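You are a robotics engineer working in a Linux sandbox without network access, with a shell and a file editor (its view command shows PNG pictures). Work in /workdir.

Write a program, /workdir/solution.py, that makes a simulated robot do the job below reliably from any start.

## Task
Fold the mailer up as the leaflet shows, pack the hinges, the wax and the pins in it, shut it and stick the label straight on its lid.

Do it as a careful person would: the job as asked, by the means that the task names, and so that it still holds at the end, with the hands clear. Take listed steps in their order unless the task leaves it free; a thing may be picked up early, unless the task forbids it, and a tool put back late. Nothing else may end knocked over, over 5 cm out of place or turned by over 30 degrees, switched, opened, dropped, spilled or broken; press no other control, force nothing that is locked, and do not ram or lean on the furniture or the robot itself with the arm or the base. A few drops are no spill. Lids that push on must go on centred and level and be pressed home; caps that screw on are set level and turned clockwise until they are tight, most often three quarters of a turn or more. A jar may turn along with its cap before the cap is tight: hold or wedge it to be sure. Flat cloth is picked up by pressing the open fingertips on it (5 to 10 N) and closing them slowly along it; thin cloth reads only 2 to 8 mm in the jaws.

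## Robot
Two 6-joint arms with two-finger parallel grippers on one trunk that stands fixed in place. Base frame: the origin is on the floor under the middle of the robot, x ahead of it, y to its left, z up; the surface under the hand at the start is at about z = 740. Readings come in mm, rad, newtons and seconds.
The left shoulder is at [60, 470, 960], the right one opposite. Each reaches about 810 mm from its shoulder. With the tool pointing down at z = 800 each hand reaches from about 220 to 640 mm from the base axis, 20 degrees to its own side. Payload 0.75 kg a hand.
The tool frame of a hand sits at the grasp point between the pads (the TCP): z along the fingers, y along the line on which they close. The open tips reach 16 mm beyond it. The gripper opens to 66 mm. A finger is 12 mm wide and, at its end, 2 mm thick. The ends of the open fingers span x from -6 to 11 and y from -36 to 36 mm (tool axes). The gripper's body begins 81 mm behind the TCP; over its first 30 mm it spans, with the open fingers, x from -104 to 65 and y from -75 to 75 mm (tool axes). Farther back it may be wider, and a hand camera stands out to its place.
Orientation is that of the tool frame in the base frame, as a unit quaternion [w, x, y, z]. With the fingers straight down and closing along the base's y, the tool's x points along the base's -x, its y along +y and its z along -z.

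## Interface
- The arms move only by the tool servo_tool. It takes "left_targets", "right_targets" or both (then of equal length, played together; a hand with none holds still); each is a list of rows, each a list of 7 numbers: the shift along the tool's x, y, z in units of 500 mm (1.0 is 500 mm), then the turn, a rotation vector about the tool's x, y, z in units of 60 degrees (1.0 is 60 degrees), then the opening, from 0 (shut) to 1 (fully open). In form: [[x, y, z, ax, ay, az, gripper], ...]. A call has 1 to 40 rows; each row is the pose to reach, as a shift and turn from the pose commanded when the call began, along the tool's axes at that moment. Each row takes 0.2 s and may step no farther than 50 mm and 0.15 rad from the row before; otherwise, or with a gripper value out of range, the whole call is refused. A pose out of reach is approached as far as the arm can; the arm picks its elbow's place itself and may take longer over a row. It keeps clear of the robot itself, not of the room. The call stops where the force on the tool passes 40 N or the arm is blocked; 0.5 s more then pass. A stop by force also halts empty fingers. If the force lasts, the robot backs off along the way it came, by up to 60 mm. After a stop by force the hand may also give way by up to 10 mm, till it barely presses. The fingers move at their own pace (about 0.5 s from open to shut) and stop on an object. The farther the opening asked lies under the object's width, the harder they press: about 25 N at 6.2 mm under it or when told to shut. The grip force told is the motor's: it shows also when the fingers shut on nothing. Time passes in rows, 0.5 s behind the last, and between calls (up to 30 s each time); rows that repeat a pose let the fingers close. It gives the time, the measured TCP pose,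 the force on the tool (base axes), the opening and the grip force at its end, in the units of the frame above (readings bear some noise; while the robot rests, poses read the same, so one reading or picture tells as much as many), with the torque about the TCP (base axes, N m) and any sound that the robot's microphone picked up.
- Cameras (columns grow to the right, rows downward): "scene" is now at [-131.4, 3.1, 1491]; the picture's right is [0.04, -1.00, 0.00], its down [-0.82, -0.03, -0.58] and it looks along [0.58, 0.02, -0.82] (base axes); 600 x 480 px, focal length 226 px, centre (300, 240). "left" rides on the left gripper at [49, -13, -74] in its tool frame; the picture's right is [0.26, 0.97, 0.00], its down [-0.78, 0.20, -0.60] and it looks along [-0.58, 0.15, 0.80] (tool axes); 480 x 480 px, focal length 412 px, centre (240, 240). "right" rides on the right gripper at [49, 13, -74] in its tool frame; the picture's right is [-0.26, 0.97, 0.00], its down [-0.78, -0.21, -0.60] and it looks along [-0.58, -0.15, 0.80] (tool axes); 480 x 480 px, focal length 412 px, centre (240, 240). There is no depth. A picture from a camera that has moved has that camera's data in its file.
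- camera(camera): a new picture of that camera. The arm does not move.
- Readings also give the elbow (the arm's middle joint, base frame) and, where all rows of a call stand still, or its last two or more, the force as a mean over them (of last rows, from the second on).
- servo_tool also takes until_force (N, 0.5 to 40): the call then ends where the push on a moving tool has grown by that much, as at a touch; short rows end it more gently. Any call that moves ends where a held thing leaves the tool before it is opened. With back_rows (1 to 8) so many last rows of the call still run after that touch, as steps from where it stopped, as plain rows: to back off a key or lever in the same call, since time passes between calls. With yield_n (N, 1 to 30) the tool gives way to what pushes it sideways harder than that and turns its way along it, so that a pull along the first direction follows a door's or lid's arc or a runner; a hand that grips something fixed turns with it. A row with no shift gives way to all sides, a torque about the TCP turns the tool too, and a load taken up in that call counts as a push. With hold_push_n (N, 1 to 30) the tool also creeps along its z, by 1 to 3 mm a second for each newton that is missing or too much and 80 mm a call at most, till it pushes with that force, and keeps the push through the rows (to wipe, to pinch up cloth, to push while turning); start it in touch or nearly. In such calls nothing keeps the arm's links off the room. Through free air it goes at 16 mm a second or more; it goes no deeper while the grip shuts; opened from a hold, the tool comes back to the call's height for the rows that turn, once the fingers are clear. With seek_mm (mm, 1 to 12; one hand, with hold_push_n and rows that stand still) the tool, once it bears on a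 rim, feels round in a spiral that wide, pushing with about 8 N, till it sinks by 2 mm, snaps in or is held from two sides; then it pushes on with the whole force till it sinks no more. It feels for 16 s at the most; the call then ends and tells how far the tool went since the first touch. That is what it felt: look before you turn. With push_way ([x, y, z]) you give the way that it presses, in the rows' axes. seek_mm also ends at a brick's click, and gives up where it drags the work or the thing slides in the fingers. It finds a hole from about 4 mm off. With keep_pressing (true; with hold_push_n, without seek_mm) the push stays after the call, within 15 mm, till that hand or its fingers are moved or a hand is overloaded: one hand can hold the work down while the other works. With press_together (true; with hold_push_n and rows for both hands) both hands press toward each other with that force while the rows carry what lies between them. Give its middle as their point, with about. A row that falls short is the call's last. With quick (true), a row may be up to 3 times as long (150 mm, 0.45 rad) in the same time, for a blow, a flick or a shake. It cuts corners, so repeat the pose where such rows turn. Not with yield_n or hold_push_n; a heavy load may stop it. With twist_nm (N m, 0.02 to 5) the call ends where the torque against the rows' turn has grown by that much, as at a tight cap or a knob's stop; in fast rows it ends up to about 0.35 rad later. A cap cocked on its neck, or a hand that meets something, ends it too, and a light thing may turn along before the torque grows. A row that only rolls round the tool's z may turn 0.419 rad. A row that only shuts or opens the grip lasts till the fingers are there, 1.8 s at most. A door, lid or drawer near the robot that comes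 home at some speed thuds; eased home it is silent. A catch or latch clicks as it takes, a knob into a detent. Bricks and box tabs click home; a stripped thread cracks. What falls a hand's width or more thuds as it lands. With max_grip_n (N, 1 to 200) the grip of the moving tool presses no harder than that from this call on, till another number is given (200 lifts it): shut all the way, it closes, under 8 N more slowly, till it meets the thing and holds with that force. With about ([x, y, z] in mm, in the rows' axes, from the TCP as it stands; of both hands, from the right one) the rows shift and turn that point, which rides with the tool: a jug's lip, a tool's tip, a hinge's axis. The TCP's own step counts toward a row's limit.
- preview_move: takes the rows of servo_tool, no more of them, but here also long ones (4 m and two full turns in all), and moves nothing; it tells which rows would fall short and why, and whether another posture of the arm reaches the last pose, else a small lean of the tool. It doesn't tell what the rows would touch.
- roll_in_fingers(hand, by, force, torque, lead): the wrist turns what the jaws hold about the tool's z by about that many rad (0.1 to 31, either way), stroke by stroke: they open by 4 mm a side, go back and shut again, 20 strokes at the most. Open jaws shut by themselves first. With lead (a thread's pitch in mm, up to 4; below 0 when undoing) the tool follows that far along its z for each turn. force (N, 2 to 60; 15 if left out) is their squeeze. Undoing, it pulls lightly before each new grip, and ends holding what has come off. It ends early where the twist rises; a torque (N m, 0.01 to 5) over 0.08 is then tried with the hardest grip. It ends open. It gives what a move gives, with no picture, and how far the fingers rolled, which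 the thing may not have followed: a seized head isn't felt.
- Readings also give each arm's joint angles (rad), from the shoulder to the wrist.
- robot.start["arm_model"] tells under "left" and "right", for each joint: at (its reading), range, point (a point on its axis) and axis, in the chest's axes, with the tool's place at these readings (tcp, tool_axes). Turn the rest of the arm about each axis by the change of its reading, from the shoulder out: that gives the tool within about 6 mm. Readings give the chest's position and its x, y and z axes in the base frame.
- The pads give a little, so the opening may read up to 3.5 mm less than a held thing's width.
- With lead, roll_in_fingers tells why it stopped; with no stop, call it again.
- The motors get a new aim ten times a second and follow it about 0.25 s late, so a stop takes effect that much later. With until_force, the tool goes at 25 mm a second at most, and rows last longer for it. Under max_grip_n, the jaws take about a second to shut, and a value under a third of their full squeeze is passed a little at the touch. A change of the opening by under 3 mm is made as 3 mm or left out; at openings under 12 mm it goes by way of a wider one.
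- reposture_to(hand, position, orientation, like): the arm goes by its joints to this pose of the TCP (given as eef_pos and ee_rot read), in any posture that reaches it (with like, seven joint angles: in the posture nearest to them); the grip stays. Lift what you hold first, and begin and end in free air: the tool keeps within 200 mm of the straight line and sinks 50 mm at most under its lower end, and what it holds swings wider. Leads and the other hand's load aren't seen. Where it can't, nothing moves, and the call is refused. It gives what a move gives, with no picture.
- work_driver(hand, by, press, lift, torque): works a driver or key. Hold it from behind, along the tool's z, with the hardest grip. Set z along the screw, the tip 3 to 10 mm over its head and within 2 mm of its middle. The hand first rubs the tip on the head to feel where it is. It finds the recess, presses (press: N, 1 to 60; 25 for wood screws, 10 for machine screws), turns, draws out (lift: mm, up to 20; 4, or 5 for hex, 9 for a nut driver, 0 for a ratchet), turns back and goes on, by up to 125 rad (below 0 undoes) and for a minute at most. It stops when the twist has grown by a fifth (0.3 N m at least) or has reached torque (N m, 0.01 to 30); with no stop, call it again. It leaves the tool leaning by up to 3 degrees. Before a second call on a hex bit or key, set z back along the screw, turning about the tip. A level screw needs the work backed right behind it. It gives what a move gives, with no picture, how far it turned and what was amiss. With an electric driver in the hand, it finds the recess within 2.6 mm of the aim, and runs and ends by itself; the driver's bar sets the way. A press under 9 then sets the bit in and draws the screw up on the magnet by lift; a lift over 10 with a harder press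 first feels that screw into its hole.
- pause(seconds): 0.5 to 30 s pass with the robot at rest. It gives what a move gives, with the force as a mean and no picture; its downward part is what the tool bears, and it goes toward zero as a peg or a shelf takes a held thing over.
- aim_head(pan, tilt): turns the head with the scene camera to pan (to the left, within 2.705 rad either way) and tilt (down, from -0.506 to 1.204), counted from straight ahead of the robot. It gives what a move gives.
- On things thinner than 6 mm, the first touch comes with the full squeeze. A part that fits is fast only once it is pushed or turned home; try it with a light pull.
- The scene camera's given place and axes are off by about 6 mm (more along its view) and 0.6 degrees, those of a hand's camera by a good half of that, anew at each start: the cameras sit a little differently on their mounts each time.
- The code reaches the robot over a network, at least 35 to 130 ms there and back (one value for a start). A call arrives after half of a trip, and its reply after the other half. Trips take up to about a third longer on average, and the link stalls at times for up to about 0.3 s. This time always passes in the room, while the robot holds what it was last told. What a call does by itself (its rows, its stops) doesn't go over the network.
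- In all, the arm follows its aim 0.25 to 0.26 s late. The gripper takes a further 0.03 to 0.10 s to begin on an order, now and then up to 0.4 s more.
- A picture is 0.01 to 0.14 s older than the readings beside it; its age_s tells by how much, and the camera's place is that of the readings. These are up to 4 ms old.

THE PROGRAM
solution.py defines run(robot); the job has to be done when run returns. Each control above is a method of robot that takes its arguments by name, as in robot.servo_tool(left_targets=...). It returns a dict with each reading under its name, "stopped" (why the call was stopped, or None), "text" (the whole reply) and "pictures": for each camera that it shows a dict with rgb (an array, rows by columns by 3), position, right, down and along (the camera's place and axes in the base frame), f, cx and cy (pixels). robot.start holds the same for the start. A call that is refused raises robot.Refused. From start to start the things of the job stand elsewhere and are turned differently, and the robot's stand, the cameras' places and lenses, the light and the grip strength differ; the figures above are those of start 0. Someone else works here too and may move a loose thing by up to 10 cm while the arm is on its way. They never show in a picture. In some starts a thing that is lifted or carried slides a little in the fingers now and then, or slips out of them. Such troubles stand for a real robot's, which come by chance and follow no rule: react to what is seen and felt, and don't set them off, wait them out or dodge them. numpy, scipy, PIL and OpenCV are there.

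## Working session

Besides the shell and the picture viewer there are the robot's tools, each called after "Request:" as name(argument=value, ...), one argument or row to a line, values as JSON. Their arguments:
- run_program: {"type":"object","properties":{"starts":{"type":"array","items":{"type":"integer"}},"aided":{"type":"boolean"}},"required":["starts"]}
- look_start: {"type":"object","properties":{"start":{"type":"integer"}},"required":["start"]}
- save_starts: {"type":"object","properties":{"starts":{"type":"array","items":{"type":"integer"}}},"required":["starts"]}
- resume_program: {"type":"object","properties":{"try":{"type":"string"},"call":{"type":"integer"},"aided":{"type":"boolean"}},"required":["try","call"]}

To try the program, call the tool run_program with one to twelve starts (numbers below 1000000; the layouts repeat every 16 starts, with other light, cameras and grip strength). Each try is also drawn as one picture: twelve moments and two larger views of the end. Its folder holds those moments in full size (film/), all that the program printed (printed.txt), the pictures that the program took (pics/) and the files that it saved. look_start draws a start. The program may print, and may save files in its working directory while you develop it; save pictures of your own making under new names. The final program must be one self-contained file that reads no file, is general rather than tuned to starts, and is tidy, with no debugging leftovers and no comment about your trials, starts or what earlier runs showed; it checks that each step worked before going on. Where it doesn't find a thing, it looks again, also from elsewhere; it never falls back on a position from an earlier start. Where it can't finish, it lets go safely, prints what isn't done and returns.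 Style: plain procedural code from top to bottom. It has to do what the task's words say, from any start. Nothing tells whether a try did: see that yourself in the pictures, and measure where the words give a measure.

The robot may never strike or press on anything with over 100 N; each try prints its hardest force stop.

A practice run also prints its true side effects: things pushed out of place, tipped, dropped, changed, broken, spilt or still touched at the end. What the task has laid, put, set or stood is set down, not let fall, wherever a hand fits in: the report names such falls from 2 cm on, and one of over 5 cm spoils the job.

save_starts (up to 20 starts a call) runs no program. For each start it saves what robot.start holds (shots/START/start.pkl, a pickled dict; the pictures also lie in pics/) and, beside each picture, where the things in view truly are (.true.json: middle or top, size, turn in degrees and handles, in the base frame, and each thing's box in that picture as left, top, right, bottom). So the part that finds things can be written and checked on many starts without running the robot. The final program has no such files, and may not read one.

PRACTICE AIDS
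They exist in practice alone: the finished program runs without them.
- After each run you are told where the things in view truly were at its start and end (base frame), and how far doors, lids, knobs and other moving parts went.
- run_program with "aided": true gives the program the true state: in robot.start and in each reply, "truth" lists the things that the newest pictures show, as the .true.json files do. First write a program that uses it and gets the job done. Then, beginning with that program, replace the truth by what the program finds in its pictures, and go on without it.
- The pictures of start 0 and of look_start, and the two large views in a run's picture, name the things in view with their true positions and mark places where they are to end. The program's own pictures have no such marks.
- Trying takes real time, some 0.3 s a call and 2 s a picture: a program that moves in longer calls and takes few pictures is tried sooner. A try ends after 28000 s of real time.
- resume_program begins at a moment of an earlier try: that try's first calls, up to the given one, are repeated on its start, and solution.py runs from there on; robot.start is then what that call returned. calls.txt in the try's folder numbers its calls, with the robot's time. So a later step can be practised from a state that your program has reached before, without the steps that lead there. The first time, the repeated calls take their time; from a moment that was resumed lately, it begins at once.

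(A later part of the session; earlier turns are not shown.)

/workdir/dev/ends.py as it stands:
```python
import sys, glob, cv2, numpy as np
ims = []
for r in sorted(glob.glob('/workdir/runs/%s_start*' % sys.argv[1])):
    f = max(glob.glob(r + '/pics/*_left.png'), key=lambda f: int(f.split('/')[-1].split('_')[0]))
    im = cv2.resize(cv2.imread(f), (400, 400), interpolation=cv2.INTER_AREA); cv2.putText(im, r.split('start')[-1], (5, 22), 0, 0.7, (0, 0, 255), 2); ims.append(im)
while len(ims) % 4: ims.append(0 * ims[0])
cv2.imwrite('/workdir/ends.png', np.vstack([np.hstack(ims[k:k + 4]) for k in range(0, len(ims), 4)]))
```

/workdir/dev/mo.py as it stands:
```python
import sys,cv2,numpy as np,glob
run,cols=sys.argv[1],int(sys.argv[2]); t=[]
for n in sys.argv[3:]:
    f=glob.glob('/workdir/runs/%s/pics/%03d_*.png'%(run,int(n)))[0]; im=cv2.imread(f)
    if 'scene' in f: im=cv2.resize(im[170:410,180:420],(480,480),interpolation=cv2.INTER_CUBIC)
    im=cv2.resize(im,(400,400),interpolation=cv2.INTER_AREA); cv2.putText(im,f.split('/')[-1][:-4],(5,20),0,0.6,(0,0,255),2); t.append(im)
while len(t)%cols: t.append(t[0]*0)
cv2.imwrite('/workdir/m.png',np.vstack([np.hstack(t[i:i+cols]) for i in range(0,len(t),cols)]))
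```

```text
truly, parts that move: mailer right front ear turns from 90 (shut) to 0 (open) degrees: -0 at the start, -12.2 to 143.1 on the way, 89.5 at the end; mailer front wall turns from 90 (shut) to 0 (open) degrees: 0 at the start, 0 to 140.6 on the way, 89.3 at the end; mailer left inner wall turns from 90 (shut) to 0 (open) degrees: 0 at the start, -0.1 to 110.7 on the way, 85.7 at the end; mailer right outer wall turns from 90 (shut) to 0 (open) degrees: -0 at the start, -0.1 to 90.5 on the way, 89.5 at the end; mailer left wall top turns from 90 (shut) to 0 (open) degrees: 0 at the start, -1.5 to 95.2 on the way, 93.5 at the end; mailer right wall top turns from 90 (shut) to 0 (open) degrees: 0 at the start, -9.4 to 98.2 on the way, 89.3 at the end; mailer right inner wall turns from 90 (shut) to 0 (open) degrees: 0 at the start, -0.2 to 106.8 on the way, 89.9 at the end; mailer left outer wall turns from 90 (shut) to 0 (open) degrees: -0 at the start, -0.1 to 94.3 on the way, 89.5 at the end
Next step: fold back (back)
Next step: pinch up (tuck)
Next step: fold front (front)
Next step: pinch up (front)
Next step: pinch up (front)
Backing out: stopped in row 12 (left hand): the force on the tool passed its limit at 40 N (the readings are from after the stop); the commanded pose is now the measured one
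Next step: pinch up (inner-, inner+)
Next step: pinch up (inner-)
Next step: fold ear (back ear-, front ear-, back ear+, front ear+)
Next step: fold ear (front ear-, back ear+, front ear+)
Next step: fold ear (front ear-, front ear+)
Next step: fold ear (front ear-)
Next step: roll side (-, +)
Next step: square up (back)
Next step: roll side (+)
Next step: fold wing (wing-, wing+)
Next step: fold wing (wing-)
Next step: fold tuck (tuck)
Next step: tuck in (lid)
Done: the mailer is folded, packed, shut and labelled.

start 163: the program ran to its end; ended at 3883 s after 1425 calls; force stops 1, the hardest at 41 N; side effects: none; picture: runs/132_start163/film.png
truly, at the start (base frame, mm): mailer middle [448.0, 137.0, 741.0], turned 110.0 degrees; hinges middle [300.0, 553.0, 753.0], turned 128.0 degrees; mailer inside top [444.0, 136.0, 743.0], turned 110.0 degrees; wax middle [636.0, 245.0, 750.0], turned -154.0 degrees; pins middle [385.0, 406.0, 752.0], turned -34.0 degrees; label middle [379.0, -279.0, 815.0], turned -61.0 degrees; mailer right inner wall middle [385.0, 314.0, 741.0], turned to 0.0 degrees (shut 90.0, open 0.0); mailer right wall top middle [395.0, 285.0, 741.0], turned to 0.0 degrees (shut 90.0, open 0.0); mailer right outer wall middle [405.0, 256.0, 741.0], turned to -0.0 degrees (shut 90.0, open 0.0); mailer right back ear middle [333.0, 222.0, 741.0], turned to 0.0 degrees (shut 90.0, open 0.0); mailer right front ear middle [483.0, 276.0, 741.0], turned to -0.0 degrees (shut 90.0, open 0.0); mailer left lid wing middle [332.0, -18.0, 741.0], turned to 0.0 degrees (shut 90.0, open 0.0); mailer right lid wing middle [259.0, 183.0, 741.0], turned to 0.0 degrees (shut 90.0, open 0.0); mailer lid middle [296.0, 83.0, 741.0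], turned to -0.0 degrees (shut 90.0, open 0.0); mailer tuck flap middle [224.0, 57.0, 741.0], turned to -0.0 degrees (shut 90.0, open 0.0); mailer left back ear middle [413.0, -1.0, 741.0], turned to 0.0 degrees (shut 90.0, open 0.0)
truly, at the end (base frame, mm): label middle [377.0, 29.0, 796.0], turned 46.0 degrees; label feeder middle [423.0, -256.0, 777.0], turned -59.0 degrees
truly, parts that move: mailer right inner wall turns from 90 (shut) to 0 (open) degrees: 0 at the start, 0 to 107 on the way, 91.8 at the end; mailer right wall top turns from 90 (shut) to 0 (open) degrees: 0 at the start, -0.4 to 98.7 on the way, 87.5 at the end; mailer right outer wall turns from 90 (shut) to 0 (open) degrees: -0 at the start, -0.1 to 90.5 on the way, 89.5 at the end; mailer right back ear turns from 90 (shut) to 0 (open) degrees: 0 at the start, -32.9 to 152.6 on the way, 89.5 at the end; mailer right front ear turns from 90 (shut) to 0 (open) degrees: -0 at the start, -25.1 to 144.6 on the way, 89.5 at the end; mailer left lid wing turns from 90 (shut) to 0 (open) degrees: 0 at the start, -0.3 to 156.9 on the way, 91.4 at the end; mailer right lid wing turns from 90 (shut) to 0 (open) degrees: 0 at the start, -3.2 to 155.1 on the way, 90.6 at the end; mailer lid turns from 90 (shut) to 0 (open) degrees: -0 at the start, -60.6 to 91.5 on the way, 91.2 at the end
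Next step: fold back (back)
Next step: pinch up (tuck)
Next step: fold front (front)
Next step: pinch up (front)
Next step: fold front (front)
Next step: pinch up (inner-, inner+)
Next step: pinch up (inner-, inner+)
Next step: pinch up (inner-)
Next step: fold ear (back ear-, front ear-, back ear+, front ear+)
Next step: fold ear (front ear-, back ear+, front ear+)
Next step: fold ear (back ear+, front ear+)
Next step: fold ear (front ear+)
Next step: roll side (-, +)
Next step: square up (front, back)
Next step: roll side (+)
Next step: fold wing (wing-, wing+)
Next step: fold wing (wing-)
Next step: fold tuck (tuck)
Next step: tuck in (lid)
Done: the mailer is folded, packed, shut and labelled.

start 164: the program ran to its end; ended at 4057 s after 1497 calls; force stops 0; side effects: none; picture: runs/132_start164/film.png
truly, at the start (base frame, mm): mailer middle [399.0, -9.0, 741.0], turned -4.0 degrees; hinges middle [354.0, 420.0, 753.0], turned -125.0 degrees; mailer inside top [400.0, -5.0, 743.0], turned -4.0 degrees; wax middle [537.0, 420.0, 750.0], turned 21.0 degrees; pins middle [606.0, 245.0, 752.0], turned -73.0 degrees; label middle [392.0, -232.0, 815.0], turned -113.0 degrees; mailer left outer wall middle [274.0, 0.0, 741.0], turned to -0.0 degrees (shut 90.0, open 0.0); mailer left front ear middle [276.0, -81.0, 741.0], turned to -0.0 degrees (shut 90.0, open 0.0); mailer left wall top middle [243.0, 2.0, 741.0], turned to 0.0 degrees (shut 90.0, open 0.0); mailer left inner wall middle [213.0, 4.0, 741.0], turned to 0.0 degrees (shut 90.0, open 0.0); mailer front wall middle [394.0, -90.0, 741.0], turned to 0.0 degrees (shut 90.0, open 0.0); mailer left back ear middle [287.0, 79.0, 741.0], turned to 0.0 degrees (shut 90.0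, open 0.0); mailer back wall middle [405.0, 73.0, 741.0], turned to -0.0 degrees (shut 90.0, open 0.0); mailer left lid wing middle [304.0, 161.0, 741.0], turned to 0.0 degrees (shut 90.0, open 0.0); mailer tuck flap middle [416.0, 228.0, 741.0], turned to -0.0 degrees (shut 90.0, open 0.0); label feeder middle [436.0, -251.0, 777.0], turned -113.0 degrees
truly, at the end (base frame, mm): label middle [383.0, 46.0, 796.0], turned 47.0 degrees; label feeder middle [436.0, -252.0, 777.0], turned -112.0 degrees
truly, parts that move: mailer left outer wall turns from 90 (shut) to 0 (open) degrees: -0 at the start, -0.1 to 90.5 on the way, 89.5 at the end; mailer left front ear turns from 90 (shut) to 0 (open) degrees: -0 at the start, -26.5 to 150.1 on the way, 89.5 at the end; mailer left wall top turns from 90 (shut) to 0 (open) degrees: 0 at the start, -1.1 to 94.9 on the way, 84.7 at the end; mailer left inner wall turns from 90 (shut) to 0 (open) degrees: 0 at the start, 0 to 110.7 on the way, 94.5 at the end; mailer front wall turns from 90 (shut) to 0 (open) degrees: 0 at the start, 0 to 145.8 on the way, 89.3 at the end; mailer left back ear turns from 90 (shut) to 0 (open) degrees: 0 at the start, -38.4 to 144.7 on the way, 89.5 at the end; mailer back wall turns from 90 (shut) to 0 (open) degrees: -0 at the start, -0 to 149.3 on the way, 91.2 at the end; mailer left lid wing turns from 90 (shut) to 0 (open) degrees: 0 at the start, -0.2 to 160.5 on the way, 93.1 at the end
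Next step: fold back (back)
Next step: pinch up (tuck)
Next step: fold front (front)
Next step: pinch up (front)
Next step: pinch up (front)
Next step: fold front (front)
Next step: pinch up (inner-, inner+)
Next step: pinch up (inner-)
Next step: fold ear (back ear-, front ear-, back ear+, front ear+)
Next step: fold ear (front ear-, back ear+, front ear+)
Next step: fold ear (back ear+, front ear+)
Next step: fold ear (front ear+)
Next step: roll side (-, +)
Next step: square up (front, back)
Next step: roll side (+)
Next step: fold wing (wing-, wing+)
Next step: fold wing (wing-)
Next step: fold tuck (tuck)
Next step: tuck in (lid)
Next step: tuck in (lid)
Next step: tuck in (lid)
Done: the mailer is folded, packed, shut and labelled.

start 165: the program ran to its end; ended at 3991 s after 1448 calls; force stops 0; side effects: none; picture: runs/132_start165/film.png
truly, at the start (base frame, mm): mailer middle [440.0, 143.0, 741.0], turned -162.0 degrees; hinges middle [358.0, 380.0, 753.0], turned 4.0 degrees; mailer inside top [441.0, 139.0, 743.0], turned -162.0 degrees; wax middle [607.0, 484.0, 750.0], turned -135.0 degrees; pins middle [469.0, 517.0, 752.0], turned -40.0 degrees; label middle [424.0, -258.0, 815.0], turned -106.0 degrees; mailer right back ear middle [352.0, 30.0, 741.0], turned to 0.0 degrees (shut 90.0, open 0.0); mailer right inner wall middle [262.0, 84.0, 741.0], turned to -0.0 degrees (shut 90.0, open 0.0); mailer right wall top middle [291.0, 94.0, 741.0], turned to -0.0 degrees (shut 90.0, open 0.0); mailer right outer wall middle [320.0, 104.0, 741.0], turned to -0.0 degrees (shut 90.0, open 0.0); mailer right lid wing middle [389.0, -45.0, 741.0], turned to 0.0 degrees (shut 90.0, open 0.0); mailer right front ear middle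 [302.0, 182.0, 741.0], turned to -0.0 degrees (shut 90.0, open 0.0); mailer back wall middle [465.0, 65.0, 741.0], turned to -0.0 degrees (shut 90.0, open 0.0); mailer lid middle [490.0, -10.0, 741.0], turned to -0.0 degrees (shut 90.0, open 0.0); mailer tuck flap middle [514.0, -83.0, 741.0], turned to -0.0 degrees (shut 90.0, open 0.0); mailer front wall middle [414.0, 220.0, 741.0], turned to 0.0 degrees (shut 90.0, open 0.0)
truly, at the end (base frame, mm): label middle [442.0, 25.0, 796.0], turned 35.0 degrees; label feeder middle [471.0, -269.0, 777.0], turned -107.0 degrees
truly, parts that move: mailer right back ear turns from 90 (shut) to 0 (open) degrees: 0 at the start, -30.1 to 151.1 on the way, 89.5 at the end; mailer right inner wall turns from 90 (shut) to 0 (open) degrees: -0 at the start, -0 to 107 on the way, 90.7 at the end; mailer right wall top turns from 90 (shut) to 0 (open) degrees: -0 at the start, -0.2 to 98.6 on the way, 88.5 at the end; mailer right outer wall turns from 90 (shut) to 0 (open) degrees: -0 at the start, -0.1 to 90.5 on the way, 89.5 at the end; mailer right lid wing turns from 90 (shut) to 0 (open) degrees: 0 at the start, -0.9 to 159.4 on the way, 90.9 at the end; mailer right front ear turns from 90 (shut) to 0 (open) degrees: -0 at the start, -13.2 to 144.6 on the way, 89.5 at the end; mailer back wall turns from 90 (shut) to 0 (open) degrees: -0 at the start, -0 to 147.4 on the way, 91.1 at the end; mailer lid turns from 90 (shut) to 0 (open) degrees: -0 at the start, -58.7 to 91.5 on the way, 91.4 at the end
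Next step: fold back (back)
Next step: pinch up (tuck)
Next step: fold front (front)
Next step: pinch up (front)
Next step: pinch up (front)
Next step: pinch up (inner-, inner+)
Next step: pinch up (inner-)
Next step: fold ear (back ear-, front ear-, back ear+, front ear+)
Next step: fold ear (front ear-, back ear+, front ear+)
Next step: fold ear (back ear+, front ear+)
Next step: fold ear (front ear+)
Next step: roll side (-, +)
Next step: square up (front, back)
Next step: roll side (+)
Next step: fold wing (wing-, wing+)
Next step: fold wing (wing-)
Next step: fold wing (wing+)
Next step: fold tuck (tuck)
Next step: tuck in (lid)
Done: the mailer is folded, packed, shut and labelled.

start 166: the program ran to its end; ended at 4103 s after 1484 calls; force stops 0; side effects: none; picture: runs/132_start166/film.png
truly, at the start (base frame, mm): mailer middle [355.0, 154.0, 741.0], turned -102.0 degrees; hinges middle [371.0, 436.0, 753.0], turned -55.0 degrees; mailer inside top [359.0, 153.0, 743.0], turned -102.0 degrees; wax middle [602.0, 279.0, 750.0], turned -65.0 degrees; pins middle [589.0, 411.0, 752.0], turned -58.0 degrees; label middle [395.0, -213.0, 815.0], turned -122.0 degrees; mailer right wall top middle [323.0, 1.0, 741.0], turned to 0.0 degrees (shut 90.0, open 0.0); mailer right outer wall middle [329.0, 31.0, 741.0], turned to -0.0 degrees (shut 90.0, open 0.0); mailer right front ear middle [252.0, 55.0, 741.0], turned to -0.0 degrees (shut 90.0, open 0.0); mailer right inner wall middle [317.0, -29.0, 741.0], turned to 0.0 degrees (shut 90.0, open 0.0); mailer right back ear middle [409.0, 22.0, 741.0], turned to 0.0 degrees (shut 90.0, open 0.0); mailer front wall middle [276.0, 171.0, 741.0], turned to 0.0 degrees (shut 90.0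, open 0.0); mailer back wall middle [435.0, 137.0, 741.0], turned to -0.0 degrees (shut 90.0, open 0.0); mailer right lid wing middle [492.0, 16.0, 741.0], turned to 0.0 degrees (shut 90.0, open 0.0); mailer lid middle [513.0, 121.0, 741.0], turned to -0.0 degrees (shut 90.0, open 0.0); mailer left inner wall middle [394.0, 337.0, 741.0], turned to 0.0 degrees (shut 90.0, open 0.0)
truly, at the end (base frame, mm): label middle [425.0, 59.0, 796.0], turned -62.0 degrees; label feeder middle [435.0, -239.0, 777.0], turned -122.0 degrees; mailer left wall top middle [368.0, 159.0, 797.0], turned to 85.6 degrees (shut 90.0, open 0.0)
truly, parts that move: mailer right wall top turns from 90 (shut) to 0 (open) degrees: 0 at the start, -0.6 to 98.1 on the way, 87.9 at the end; mailer right outer wall turns from 90 (shut) to 0 (open) degrees: -0 at the start, -0.1 to 90.5 on the way, 89.5 at the end; mailer right front ear turns from 90 (shut) to 0 (open) degrees: -0 at the start, -12.9 to 153.3 on the way, 89.5 at the end; mailer right inner wall turns from 90 (shut) to 0 (open) degrees: 0 at the start, -0.2 to 103.8 on the way, 91.3 at the end; mailer right back ear turns from 90 (shut) to 0 (open) degrees: 0 at the start, -62.1 to 148.2 on the way, 89.5 at the end; mailer front wall turns from 90 (shut) to 0 (open) degrees: 0 at the start, 0 to 140.9 on the way, 89.4 at the end; mailer back wall turns from 90 (shut) to 0 (open) degrees: -0 at the start, -0 to 155.9 on the way, 91 at the end; mailer right lid wing turns from 90 (shut) to 0 (open) degrees: 0 at the start, 0 to 157.7 on the way, 92.1 at the end
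Next step: fold back (back)
Next step: pinch up (tuck)
Next step: fold front (front)
Next step: pinch up (front)
Next step: pinch up (front)
Next step: pinch up (inner-, inner+)
Next step: pinch up (inner-)
Next step: fold ear (back ear-, front ear-, back ear+, front ear+)
Next step: fold ear (front ear-, back ear+, front ear+)
Next step: fold ear (back ear+, front ear+)
Next step: fold ear (front ear+)
Next step: roll side (-, +)
Next step: square up (back)
Next step: roll side (+)
Next step: fold wing (wing-, wing+)
Next step: fold wing (wing-)
Next step: fold tuck (tuck)
Next step: tuck in (lid)
Done: the mailer is folded, packed, shut and labelled.

start 167: the program ran to its end; ended at 3662 s after 1310 calls; force stops 2, the hardest at 40 N; side effects: parcel label is still touched; parcel label does not stay where it was left; picture: runs/132_start167/film.png
truly, at the start (base frame, mm): mailer middle [365.0, 29.0, 741.0], turned -107.0 degrees; hinges middle [320.0, 397.0, 753.0], turned -41.0 degrees; mailer inside top [369.0, 28.0, 743.0], turned -107.0 degrees; wax middle [482.0, 465.0, 750.0], turned -83.0 degrees; pins middle [619.0, 186.0, 752.0], turned 80.0 degrees; label middle [417.0, -301.0, 815.0], turned -75.0 degrees; mailer right front ear middle [253.0, -61.0, 741.0], turned to -0.0 degrees (shut 90.0, open 0.0); mailer right outer wall middle [327.0, -92.0, 741.0], turned to -0.0 degrees (shut 90.0, open 0.0); mailer front wall middle [287.0, 53.0, 741.0], turned to 0.0 degrees (shut 90.0, open 0.0); mailer right wall top middle [318.0, -121.0, 741.0], turned to 0.0 degrees (shut 90.0, open 0.0); mailer left inner wall middle [420.0, 207.0, 741.0], turned to 0.0 degrees (shut 90.0, open 0.0); mailer right inner wall middle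 [309.0, -150.0, 741.0], turned to 0.0 degrees (shut 90.0, open 0.0); mailer left wall top middle [411.0, 179.0, 741.0], turned to 0.0 degrees (shut 90.0, open 0.0); mailer right back ear middle [406.0, -108.0, 741.0], turned to 0.0 degrees (shut 90.0, open 0.0); mailer back wall middle [443.0, 4.0, 741.0], turned to -0.0 degrees (shut 90.0, open 0.0); mailer left outer wall middle [402.0, 149.0, 741.0], turned to -0.0 degrees (shut 90.0, open 0.0)
truly, at the end (base frame, mm): label middle [248.0, -449.0, 1021.0], turned -160.0 degrees; label feeder middle [464.0, -288.0, 777.0], turned -75.0 degrees
truly, parts that move: mailer right front ear turns from 90 (shut) to 0 (open) degrees: -0 at the start, -16.2 to 146 on the way, 89.5 at the end; mailer right outer wall turns from 90 (shut) to 0 (open) degrees: -0 at the start, -0.1 to 90.5 on the way, 89.5 at the end; mailer front wall turns from 90 (shut) to 0 (open) degrees: 0 at the start, 0 to 142.2 on the way, 89.1 at the end; mailer right wall top turns from 90 (shut) to 0 (open) degrees: 0 at the start, -0.1 to 98.5 on the way, 89.1 at the end; mailer left inner wall turns from 90 (shut) to 0 (open) degrees: 0 at the start, -0.1 to 110.5 on the way, 94.2 at the end; mailer right inner wall turns from 90 (shut) to 0 (open) degrees: 0 at the start, -0.1 to 99.3 on the way, 90.2 at the end; mailer left wall top turns from 90 (shut) to 0 (open) degrees: 0 at the start, -1.9 to 88.2 on the way, 85 at the end; mailer right back ear turns from 90 (shut) to 0 (open) degrees: 0 at the start, -27.9 to 153.4 on the way, 89.5 at the end
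Next step: fold back (back)
Next step: pinch up (tuck)
Next step: fold front (front)
Next step: pinch up (front)
Next step: pinch up (front)
Backing out: stopped in row 4 (left hand): the force on the tool passed its limit at 40 N (the readings are from after the stop); the commanded pose is now the measured one
Next step: pinch up (inner-, inner+)
Next step: pinch up (inner-)
Next step: fold ear (back ear-, front ear-, back ear+, front ear+)
Next step: fold ear (front ear-, back ear+, front ear+)
Next step: fold ear (back ear+, front ear+)
Next step: fold ear (front ear+)
Next step: roll side (-, +)
Next step: square up (front, back)
Next step: roll side (+)
Next step: fold wing (wing-, wing+)
Next step: fold wing (wing-)
Next step: fold tuck (tuck)
Next step: tuck in (lid)
Not done, from this step on: the label cannot be found on its feeder
```

```bash
cd /workdir; cmp solution.py runs/132_start167/solution.py && echo "solution.py is the one that ran"; mkdir -p dev/bak132; cp dev/p*.py dev/bak132/; cp solution.py dev/bak132/solution_final.py; python dev/ends.py 132; python dev/verify.py 132; ls runs/132_start167/pics/*.png | xargs -n1 basename | sort -n | tail -24 | tr '\n' ' '; tail -45 runs/132_start167/calls.txt | tr '\n' ';'
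```

```text
solution.py is the one that ran
156 label 90 x 70 mm, askew -0.2 deg
157 label 90 x 70 mm, askew 0.5 deg
158 label 89 x 70 mm, askew -0.7 deg
159 label 88 x 69 mm, askew -0.3 deg
160 label 88 x 69 mm, askew 0.1 deg
161 label 90 x 71 mm, askew 0.1 deg
162 label 92 x 72 mm, askew -0.6 deg
163 label 90 x 70 mm, askew 1.5 deg
164 label 87 x 68 mm, askew 1.1 deg
165 label 90 x 70 mm, askew 0.2 deg
166 label 95 x 73 mm, askew -0.1 deg
167 label 329 x 327 mm, askew -23.3 deg
1237_left.png 1240_left.png 1243_scene.png 1255_right.png 1257_right.png 1278_left.png 1280_left.png 1287_left.png 1292_left.png 1322_left.png 1324_left.png 1336_left.png 1338_left.png 1340_scene.png 1342_right.png 1352_right.png 1356_left.png 1359_scene.png 1361_right.png 1363_right.png 1365_right.png 1367_right.png 1369_right.png 1371_right.png 1266 3531.5 s servo_tool;1267 3532.2 s servo_tool;1268 3533.0 s servo_tool;1269 3534.8 s servo_tool;1270 3543.7 s servo_tool;1271 3553.8 s servo_tool;1272 3553.9 s camera;1273 3558.1 s servo_tool;1274 3558.2 s camera;1275 3565.9 s servo_tool;1276 3566.0 s camera;1277 3571.9 s servo_tool;1278 3572.0 s camera;1279 3580.2 s servo_tool;1280 3581.0 s servo_tool;1281 3582.0 s servo_tool;1282 3582.7 s servo_tool;1283 3584.5 s servo_tool;1284 3585.3 s servo_tool;1285 3586.2 s servo_tool;1286 3594.8 s servo_tool;1287 3600.6 s servo_tool;1288 3600.7 s camera;1289 3607.3 s servo_tool;1290 3616.0 s servo_tool;1291 3617.4 s servo_tool;1292 3617.5 s camera;1293 3626.2 s servo_tool;1294 3627.6 s servo_tool;1295 3627.7 s camera;1296 3634.4 s servo_tool;1297 3634.4 s camera;1298 3637.0 s servo_tool;1299 3637.1 s camera;1300 3641.2 s servo_tool;1301 3641.3 s camera;1302 3644.8 s servo_tool;1303 3644.9 s camera;1304 3647.7 s servo_tool;1305 3647.8 s camera;1306 3651.9 s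 servo_tool;1307 3652.0 s camera;1308 3652.8 s servo_tool;1309 3655.0 s servo_tool;1310 3662.0 s servo_tool;
```

View /workdir/ends.png

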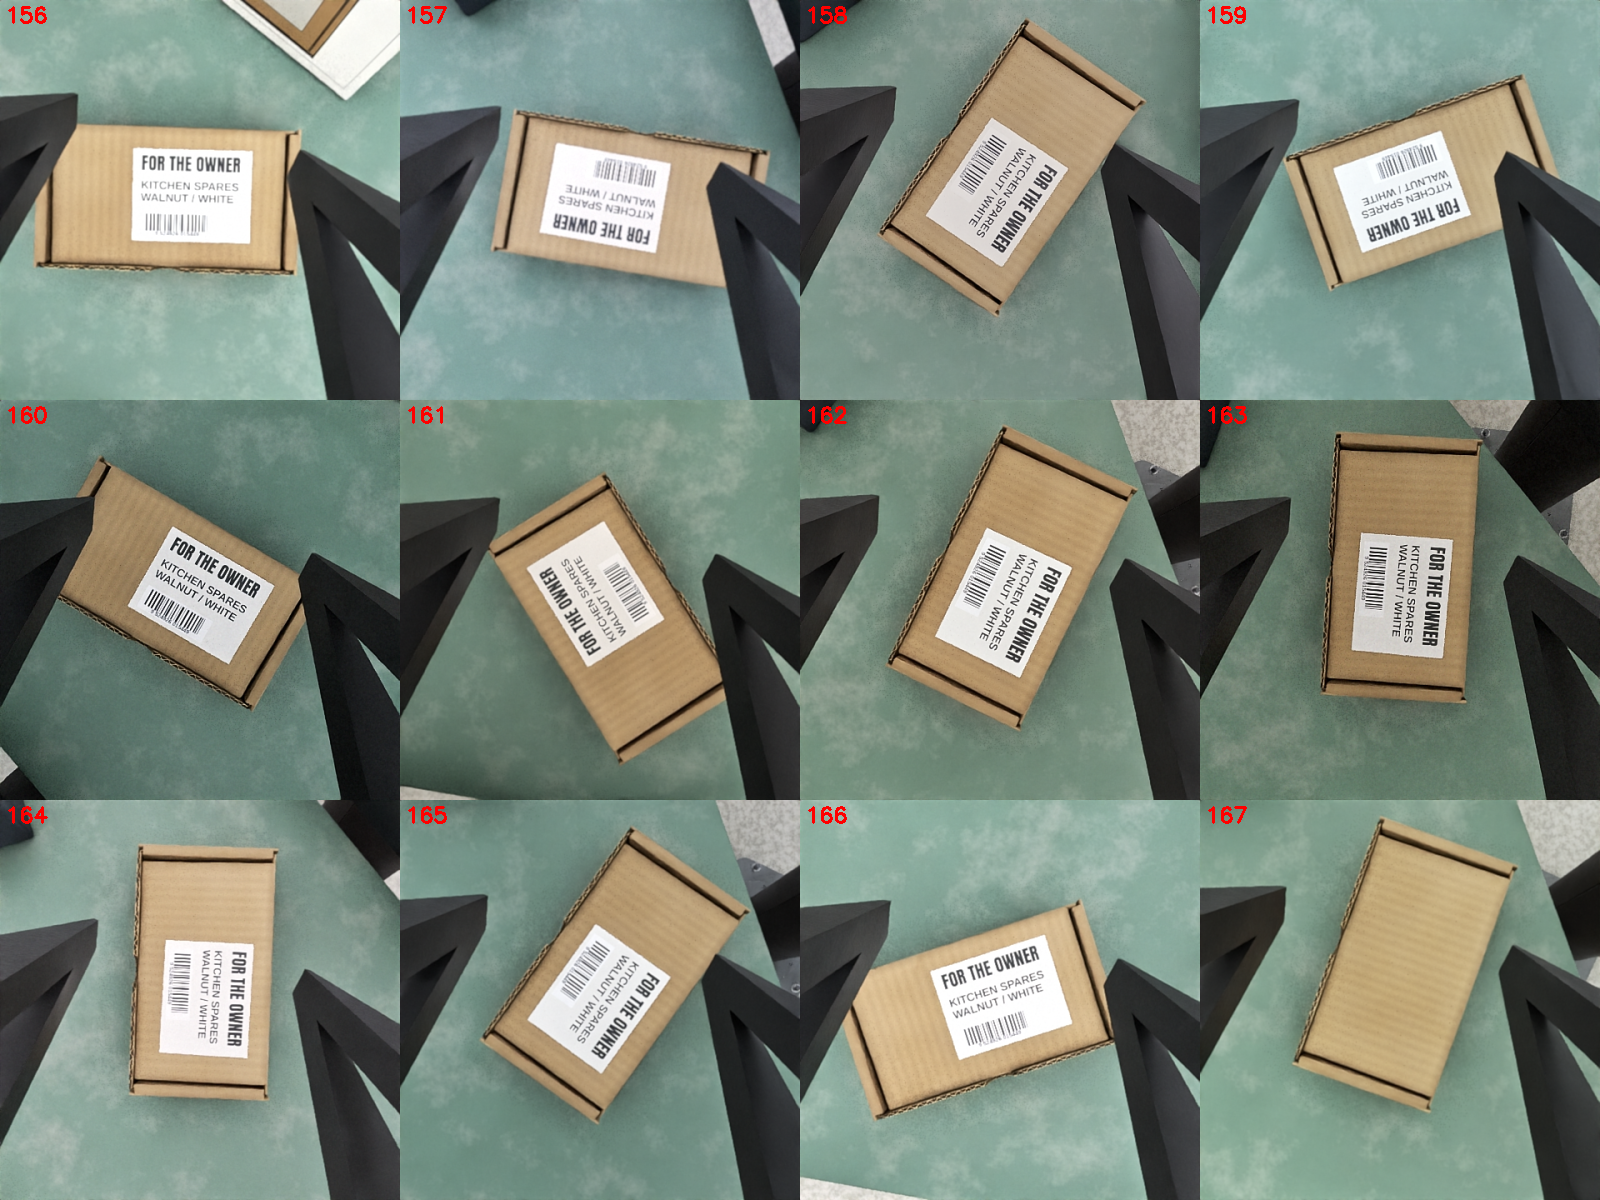

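View /workdir/packed.png

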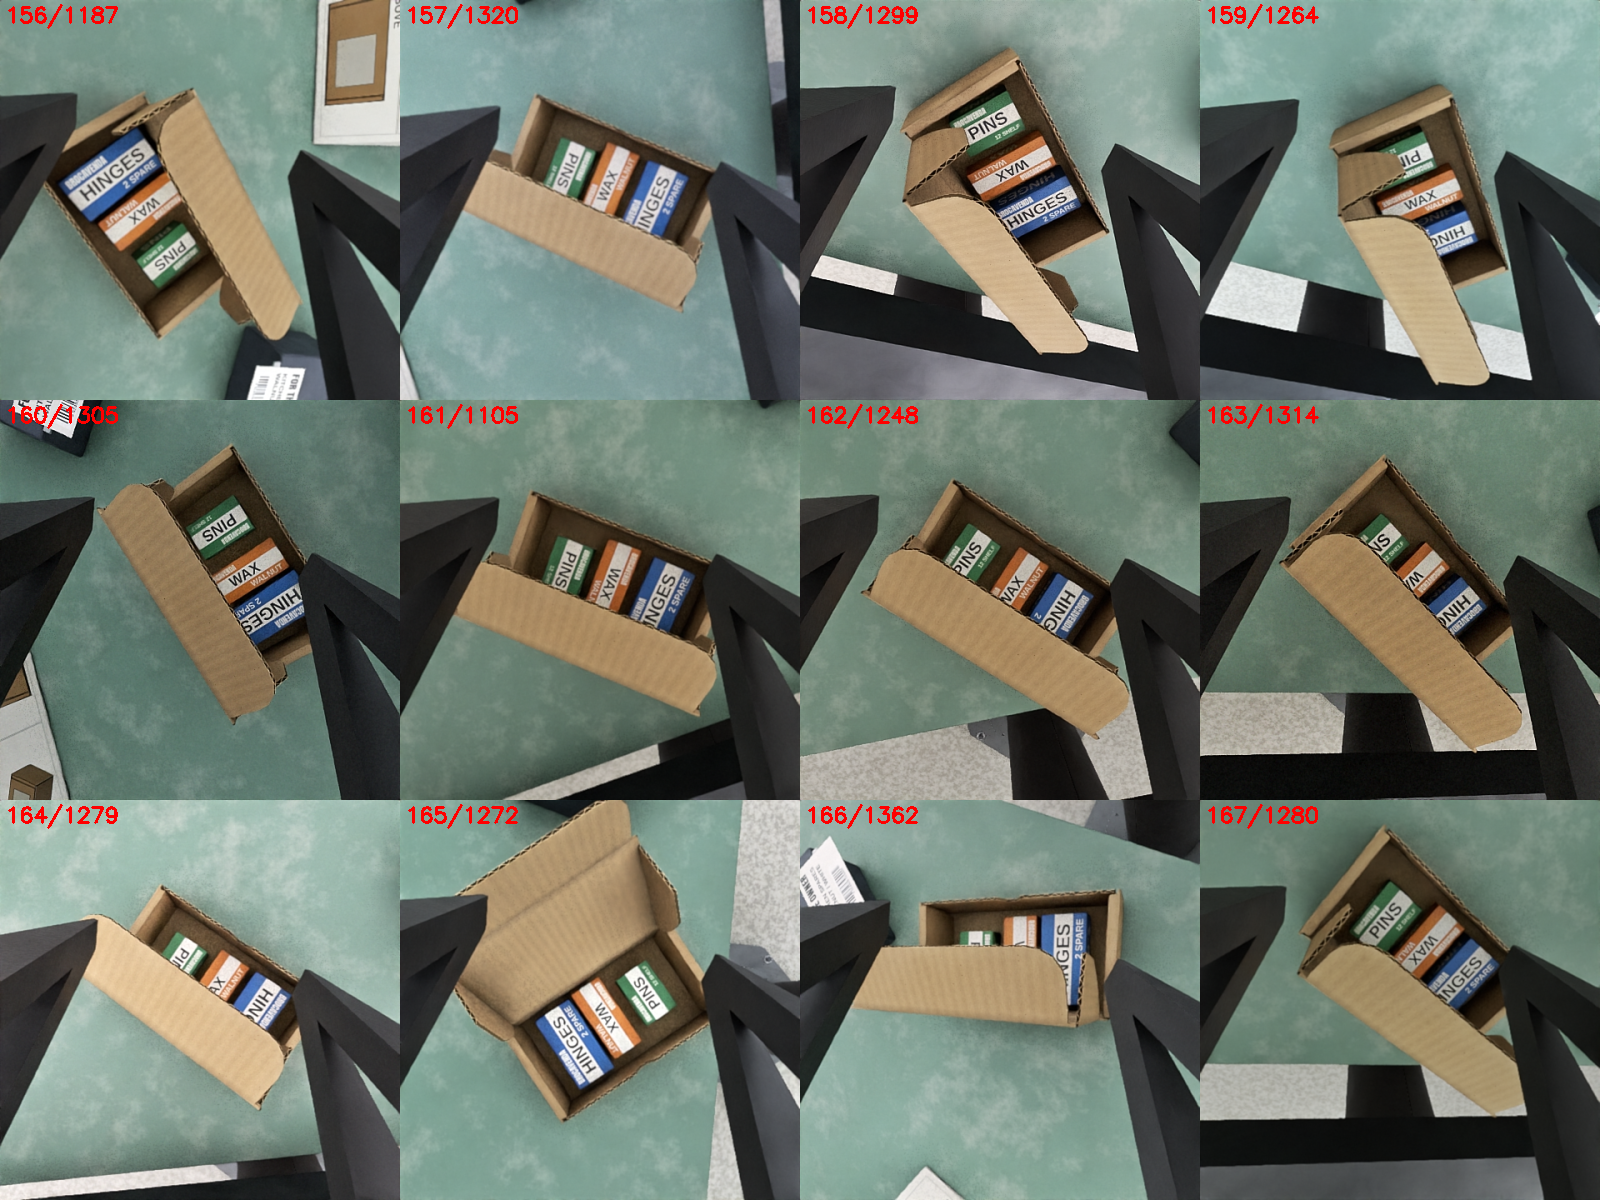

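```bash
cd /workdir && cmp solution.py dev/bak132/solution_final.py && echo same && cat dev/p91_label.py && python dev/mo.py 132_start167 3 1342 1352 1356 1359 1361 1363
```

```text
same


LABEL = np.array([(-45, -35, 0), (45, -35, 0), (45, 35, 0), (-45, 35, 0)], float)
LABEL_SPOT = np.array([20, 1.75, 56.5])


def snap(view, image, corners, spread, reaches):
    """Shifts and turns the corners of a convex thing till its outline lies where the image falls off. Also gives the share of the outline found."""
    middle, x = corners.mean(0), np.zeros(6)

    def moved(x):
        return middle + (corners - middle) @ expm(x[3:] * np.radians(spread[3:])).T + x[:3] * spread[:3]

    for reach in reaches:
        ends = cv2.convexHull(project(view, moved(x)).astype(np.float32), returnPoints=False).ravel()
        a, b, t = np.repeat(ends, 16), np.repeat(np.roll(ends, -1), 16), np.tile(np.linspace(0.08, 0.92, 16), len(ends))[:, None]

        def outline(x):
            pixels = project(view, moved(x))
            return pixels[a] + t * (pixels[b] - pixels[a]), pixels[b] - pixels[a]

        points, along = outline(x)
        n, steps = along[:, ::-1] * [1, -1] / np.linalg.norm(along, axis=1, keepdims=True), np.arange(-reach - 1.5, reach + 1.6, 0.5)
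        line = sample(image, points[:, None] + n[:, None] * steps[:, None])
        drop = np.nan_to_num(line[:, :-6] - line[:, 6:])
        target, found = points + n * steps[3 + drop.argmax(1)][:, None], drop.max(1) > 0.15
        fit = least_squares(lambda x: np.r_[((outline(x)[0] - target) * n).sum(1)[found], x], x, loss='cauchy', f_scale=max(reach / 5, 0.7), max_nfev=20)
        x = fit.x
    return moved(x), (np.abs(fit.fun[:-6]) < 1.5).sum() / len(a)


def whiteness(view):
    """How light the darkest colour is, with print closed over."""
    return cv2.morphologyEx(np.log(view['rgb'].min(2)), cv2.MORPH_CLOSE, disk(1 if view['name'] == 'scene' else 9))


def peel_way(azimuth, roll, corner, first, last):
    """The jaws take a free corner of the label and turn it back over the feeder's edge, since it only peels at a wide angle."""
    stages = [(a, a, 7 + a / 50) for a in np.linspace(first, last, 7)] + [(last, 116, 15), (last, 116, 24), (70, 105, 60), (55, 95, 100)]
    way = [at([corner, -11 - radius * np.cos(np.radians(a)), 72 + radius * np.sin(np.radians(a))], lean(azimuth, 0, roll, -tilt), grip=0) for tilt, a, radius in stages]
    return [backed(way[0], 35)] + way


def lay_way(azimuth, roll, corner):
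    """The label in the jaws slopes down to its far edge, and lies flat once the fingertips are near the lid."""
    askew = max(abs(azimuth + 90) - 30, 0)
    return [at(LABEL_SPOT + [corner, -18, lift + askew / 6], lean(azimuth, 0, roll, -22 - askew / 5), grip=0) for lift in (52, 8)]


def label_grips():
    """The ways in which the right hand can peel the label off the feeder, with their prices."""
    grips, bulk, S['bulk'] = {}, S['bulk'], 0 * S['bulk']
    for azimuth in range(-150, -29, 15):
        for roll in ROLLS:
            for corner in (-35, 35):
                for first, last in ((28, 110), (42, 110), (28, 97), (42, 97)):
                    way, grip = peel_way(azimuth, roll, corner, first, last), (azimuth, roll, corner)
                    worst = strain_at('right', way, S['label'][None])[0]
                    if worst < 0.95 and (azimuth + 90) * corner > -1200:
                        grips[grip] = min(grips.get(grip, (9,)), (max(worst, 0.5) + (110 - last) / 25 + first / 200 + abs(azimuth + 90) / 300, first, last))
    S['bulk'] = bulk
    best = min(grips.values(), default=(0,))[0]
    return {grip: price for grip, price in grips.items() if price[0] < best + 0.45}


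def on_label(spots, azimuth, elevation, roll):
    """The shut fingertips on points of the label, as it is to lie on the lid."""
    return sum(hold_ways([(*LABEL_SPOT[:2] + place, azimuth, elevation, [roll]) for place in spots], 0, 56), [])


@lru_cache(None)
def tack_ways(grip):
    """The left hand presses on the label's middle and its far corners, clear of the right hand that still holds it."""
    spots, laying = [(0, 12), (-grip[2], 25), (grip[2], 26)], lay_way(*grip)[1]
    ways = [on_label(spots, grip[0] + 180 + swing, elevation, roll) for swing in (0, 25, -25, 50, -50) for elevation in (55, 68) for roll in ROLLS]
    gaps = [min(hands_apart(point, laying) for point in way) for way in ways]
    return [way for way, room_left in zip(ways, gaps) if room_left >= min(15, max(gaps))]


def lay_job(grip, leeway=11):
    """The label may sit askew in the jaws, so the hand needs leeway to turn about it."""
    above, (p, R, *rest) = lay_way(*grip)
    return [[[above] + [(LABEL_SPOT + M @ (p - LABEL_SPOT), M @ R, *rest) for M in rot_z(np.radians([-leeway, leeway]))]], tack_ways(grip), 'right']


def label_job(leeway=0):
    return tuple(lay_job(grip, leeway) for grip in S['label_grips'])


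def bring_for_label(grips):
    """Shifts the mailer to where the label can be laid with as much leeway as can be had, and gives the best of the grips there."""
    for leeway in (11, 5, 0):
        jobs = {grip: lay_job(grip, leeway) for grip in grips}
        try:
            bring([tuple(jobs.values())], limit=0.8)
        except Failed:
            continue
        return min(grips, key=lambda grip: S['label_grips'][grip][0] + max(job_strain(jobs[grip], here())[0], 0.5) ** 3)
    raise Failed('the lid is out of reach for the label')


def white_patch(view, height, near, within):
    """The place and the turn (give or take a half turn) of the label-sized white patch that lies at a height near a point."""
    white = from_above(view, whiteness(view), height)
    white = np.where(np.hypot(MAP_X - near[0], MAP_Y - near[1]) < within, white, 0)
    count, blobs, stats, _ = cv2.connectedComponentsWithStats(cv2.morphologyEx((white > white.max() - 0.25).astype(np.uint8), cv2.MORPH_OPEN, disk(1)))
    for k in sorted(range(1, count), key=lambda k: abs(stats[k, 4] * CELL ** 2 - 6300)):
        (x, y), (a, b), angle = cv2.minAreaRect(np.c_[MAP_X[blobs == k], MAP_Y[blobs == k]].astype(np.float32))
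        if 65 < max(a, b) < 115 and 45 < min(a, b) < 90:
            return np.array([x, y, np.radians(angle + 90 * (a < b))])


def find_label():
    """Where the label lies on its feeder; the dark feeder tells which edge is the free one."""
    for h in HANDS:
        park(h)
    rough = white_patch(look('scene'), 75, (420, -260), 230)
    for target in ([] if rough is None else [rough[:2]] * 2) + [(x, y) for y in (-230, -330) for x in (420, 320, 520)]:
        view = look_down('right', np.r_[target, TABLE + 75], 230)
        place = white_patch(view, 75, target, 130)
        if place is not None:
            sides = [np.nanmean(sample(view['light'], project(view, np.array([(u, v, 75) for u in (-30, 0, 30)]) @ rot_z(place[2]).T + [*place[:2], TABLE]))) for v in (-50, 50)]
            corners = LABEL @ rot_z(place[2] + np.pi * (sides[0] < sides[1])).T + [*place[:2], TABLE + 75]
            corners, share = snap(view, whiteness(view), corners, np.array([20, 20, 3, 0.5, 0.5, 15]), (14, 7, 3))
            along = corners[1] + corners[2] - corners[0] - corners[3]
            if share > 0.5:
                S['label'] = np.r_[corners.mean(0)[:2], np.arctan2(along[1], along[0])]
                S['label_grips'] = label_grips()
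                return
    raise Failed('the label cannot be found on its feeder')


def on_feeder(view):
    """Whether the label's white still hides the dark feeder."""
    bed = np.array([(u, v, 75) for u in range(-30, 31, 10) for v in (5, 15, 25)]) @ rot_z(S['label'][2]).T + [*S['label'][:2], TABLE]
    return np.mean(sample(whiteness(view), project(view, bed), 0) > np.log(view['level'])) > 0.5


def peel_label(grip):
    """Peels the label off, and tells whether it has left the feeder."""
    h, (_, first, last), feeder = 'right', S['label_grips'][grip], dict(zip(('x', 'y', 'yaw'), S['label']))
    points = room(peel_way(*grip, first, last), feeder)
    park(other(h))
    travel(h, with_grip(points[0], 40))
    settle(h)
    move(h, with_grip(points[1], 40), step=6)
    settle(h)
    jaws(h, 0)
    move(h, *points[2:], step=5)
    return not on_feeder(look(h))


def refit(view):
    """Corrects the mailer's place from one close view."""
    new_place()
    add_fit(fit_view(view, S['box'], (8, 4, 3)), 30, 0.3)


def label_on_lid(lift=0.0):
    M, origin = placed('floor')
    return origin + (LABEL + LABEL_SPOT + lift * UP) @ M.T


def label_error(corners):
    """How far a flat label's middle is from its spot on the lid, and by what angle it is askew."""
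    M, origin = placed('floor')
    along = M.T @ (corners[1] + corners[2] - corners[0] - corners[3])
    return (corners.mean(0) - origin - M @ LABEL_SPOT) * [1, 1, 0], np.degrees(np.arctan2(along[1], along[0]))


def label_in_jaws(guesses, spread):
    """The corners of the held label as the left hand's camera sees them, or else the first of some guesses at them."""
    view = look('left')
    refit(view)
    corners, share = max((snap(view, whiteness(view), guess, np.array(spread), (30, 16, 8, 4, 3)) for guess in guesses), key=lambda fit: fit[1])
    return corners if share > 0.4 else guesses[0]


def label_correction(corners):
    """How far the held label is off its spot and askew; and the fingertips' place and the hand's axes that would set it right."""
    tip = where('right')
    flat = tip + (corners - tip) @ expm(np.cross(unit(np.cross(corners[1] - corners[0], corners[3] - corners[0])), UP)).T
    # Tacking draws the label a little toward the hand that holds it.
    off, skew = label_error(flat - 3 * placed('floor')[0][:, 1])
    straight, middle = turn(UP, -skew), flat.mean(0)
    return np.linalg.norm(off), abs(skew), (middle - off + straight @ (tip - middle))[:2], straight @ aimed('right')[1]


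def hover_label(grip, height):
    """The label may have turned in the jaws, and it sticks where it touches; so it is set straight in the air. Gives the hand's place and axes."""
    h, (azimuth, roll, corner) = 'right', grip
    held = (LABEL - [corner, -18, 0]) @ lean(azimuth, 0, roll) + TIP
    for _ in range(3):
        (p, R), tip = true_fk(h, joints(h)), where(h)
        corners = label_in_jaws([tip + (p + held @ R.T - tip) @ turn(UP, twist) for twist in (0, -14, 14, -28, 28, -42, 42)], [6, 6, 3, 8, 8, 10])
        held, (_, skew, place, R) = (corners - p) @ R, label_correction(corners)
        move(h, at([*place, height], R), step=4)
        if skew < 15:
            break
        settle(h)
    return place, R


def lay_label(grip):
    """The right hand lays the label on the lid and steers it straight under the left hand's camera."""
    h, (above, down) = 'right', room(lay_way(*grip))
    travel(h, shifted(above, 30 * UP), above)
    settle(h)
    look_down('left', room([at(LABEL_SPOT + [0, 20, 5], DOWN, np.zeros(3))])[0][0], 240)
    height, lid = (down[0] + down[1] @ TIP)[2], label_on_lid()[0, 2]
    place, R = hover_label(grip, height + 40)
    for k in range(8):
        try:
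            move(h, at([*place, height], R), step=4)
            settle(h)
        except Bumped:
            height = max(height, where(h)[2]) + 5
            move(h, at([*place, height + 3], R), step=4)
        if k == 0:
            held = (label_on_lid() - aimed(h)[0]) @ aimed(h)[1]
        elif where(h)[2] > height + 9:
            raise Bumped('the hand does not get down to the lid')
        p, R = true_fk(h, joints(h))
        corners = np.c_[(p + held @ R.T)[:, :2], np.interp(LABEL[:, 1], (-35, 35), (1.3 * where(h)[2] - 0.3 * lid, lid))]
        corners = label_in_jaws([corners], [6, 6, 2, 4, 3, 10])
        held, (off, skew, place, R) = (corners - p) @ R, label_correction(corners)
        if k and off < 4 and skew < 0.7:
            break


def tack_label(grip):
    """The left fingertips tack the label at three points and stay on it, while the right ones slip off its corner."""
    h, g = 'right', 'left'
    middle, *corners = room(choose(lay_job(grip))[2])
    press_on(g, middle, 10)
    for last, point in zip([middle] + corners, corners + [middle]):
        move(g, shifted(last, 10 * UP), shifted(point, 10 * UP), step=8)
        move(g, point, *[with_push(point, -10 * UP)] * 3, step=5)
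    jaws(h, 8)
    p, R = aimed(h)
    move(h, at(p - 45 * R[:, 2], R, np.zeros(3)), step=5)
    lift_off(g)


def press_label():
    """Presses the label on with the fingertips, spot by spot from the middle outward; strokes would drag the light box along."""
    h, way = choose([[on_label(LABEL[:, :2], azimuth, elevation, roll) for azimuth in range(0, 360, 45) for elevation in (80, 64) for roll in ROLLS]])
    _, R, _, _, tip = way[0]

    def over(u, v, lift=0, force=0):
        return room([at(LABEL_SPOT + [u, v, lift], R, tip, 0, -force * UP)])[0]

    park(other(h))
    travel(h, over(0, 0, 10))
    for u in sorted(np.linspace(-39, 39, 9), key=abs):
        move(h, over(u, -31, 9), step=15)
        settle(h)
        dabs = [over(u, v, lift, force) for v in np.linspace(-31, 31, 9) for lift, force in ((8, 0), (0, 4), (0, 7), (0, 7), (8, 0))]
        move(h, *dabs, over(u, 31, 10), step=12)
    lift_off(h)


def label_seen():
    """How far the label on the lid is off its spot and askew, or None if it isn't there."""
    park('right')
    view = look_down('left', label_on_lid().mean(0), 260)
    refit(view)
    corners, share = snap(view, whiteness(view), label_on_lid(-1), np.array([15, 15, 1.5, 1, 1, 10]), (30, 16, 8, 4, 3))
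    return label_error(corners) if share > 0.5 else None


def put_label_on():
    """Takes the label from the feeder, unless it is in the hand already, and tacks it on the lid."""
    for h in HANDS:
        park(h)
    if not has_label('right') or on_feeder(look('scene')):
        S['label_grip'] = None
        find_label()
        grip = bring_for_label(S['label_grips'])
        if not peel_label(grip):
            return
        S['label_grip'] = grip
    else:
        bring_for_label([S['label_grip']])
    lay_label(S['label_grip'])
    tack_label(S['label_grip'])


def stick_label():
    for _ in range(4):
        if not went_well(put_label_on):
            locate()
        if label_seen():
            break
    else:
        raise Failed('the label could not be laid on the lid')
    S['label_grip'] = None
    insist(press_label)
    locate()
    work('the lid does not stay home', lambda: under(82, 'lid'), press_lid, 3)
    error = label_seen()
    if error is None or abs(error[1]) > 4:
        raise Failed('the label does not lie straight on the lid')
```

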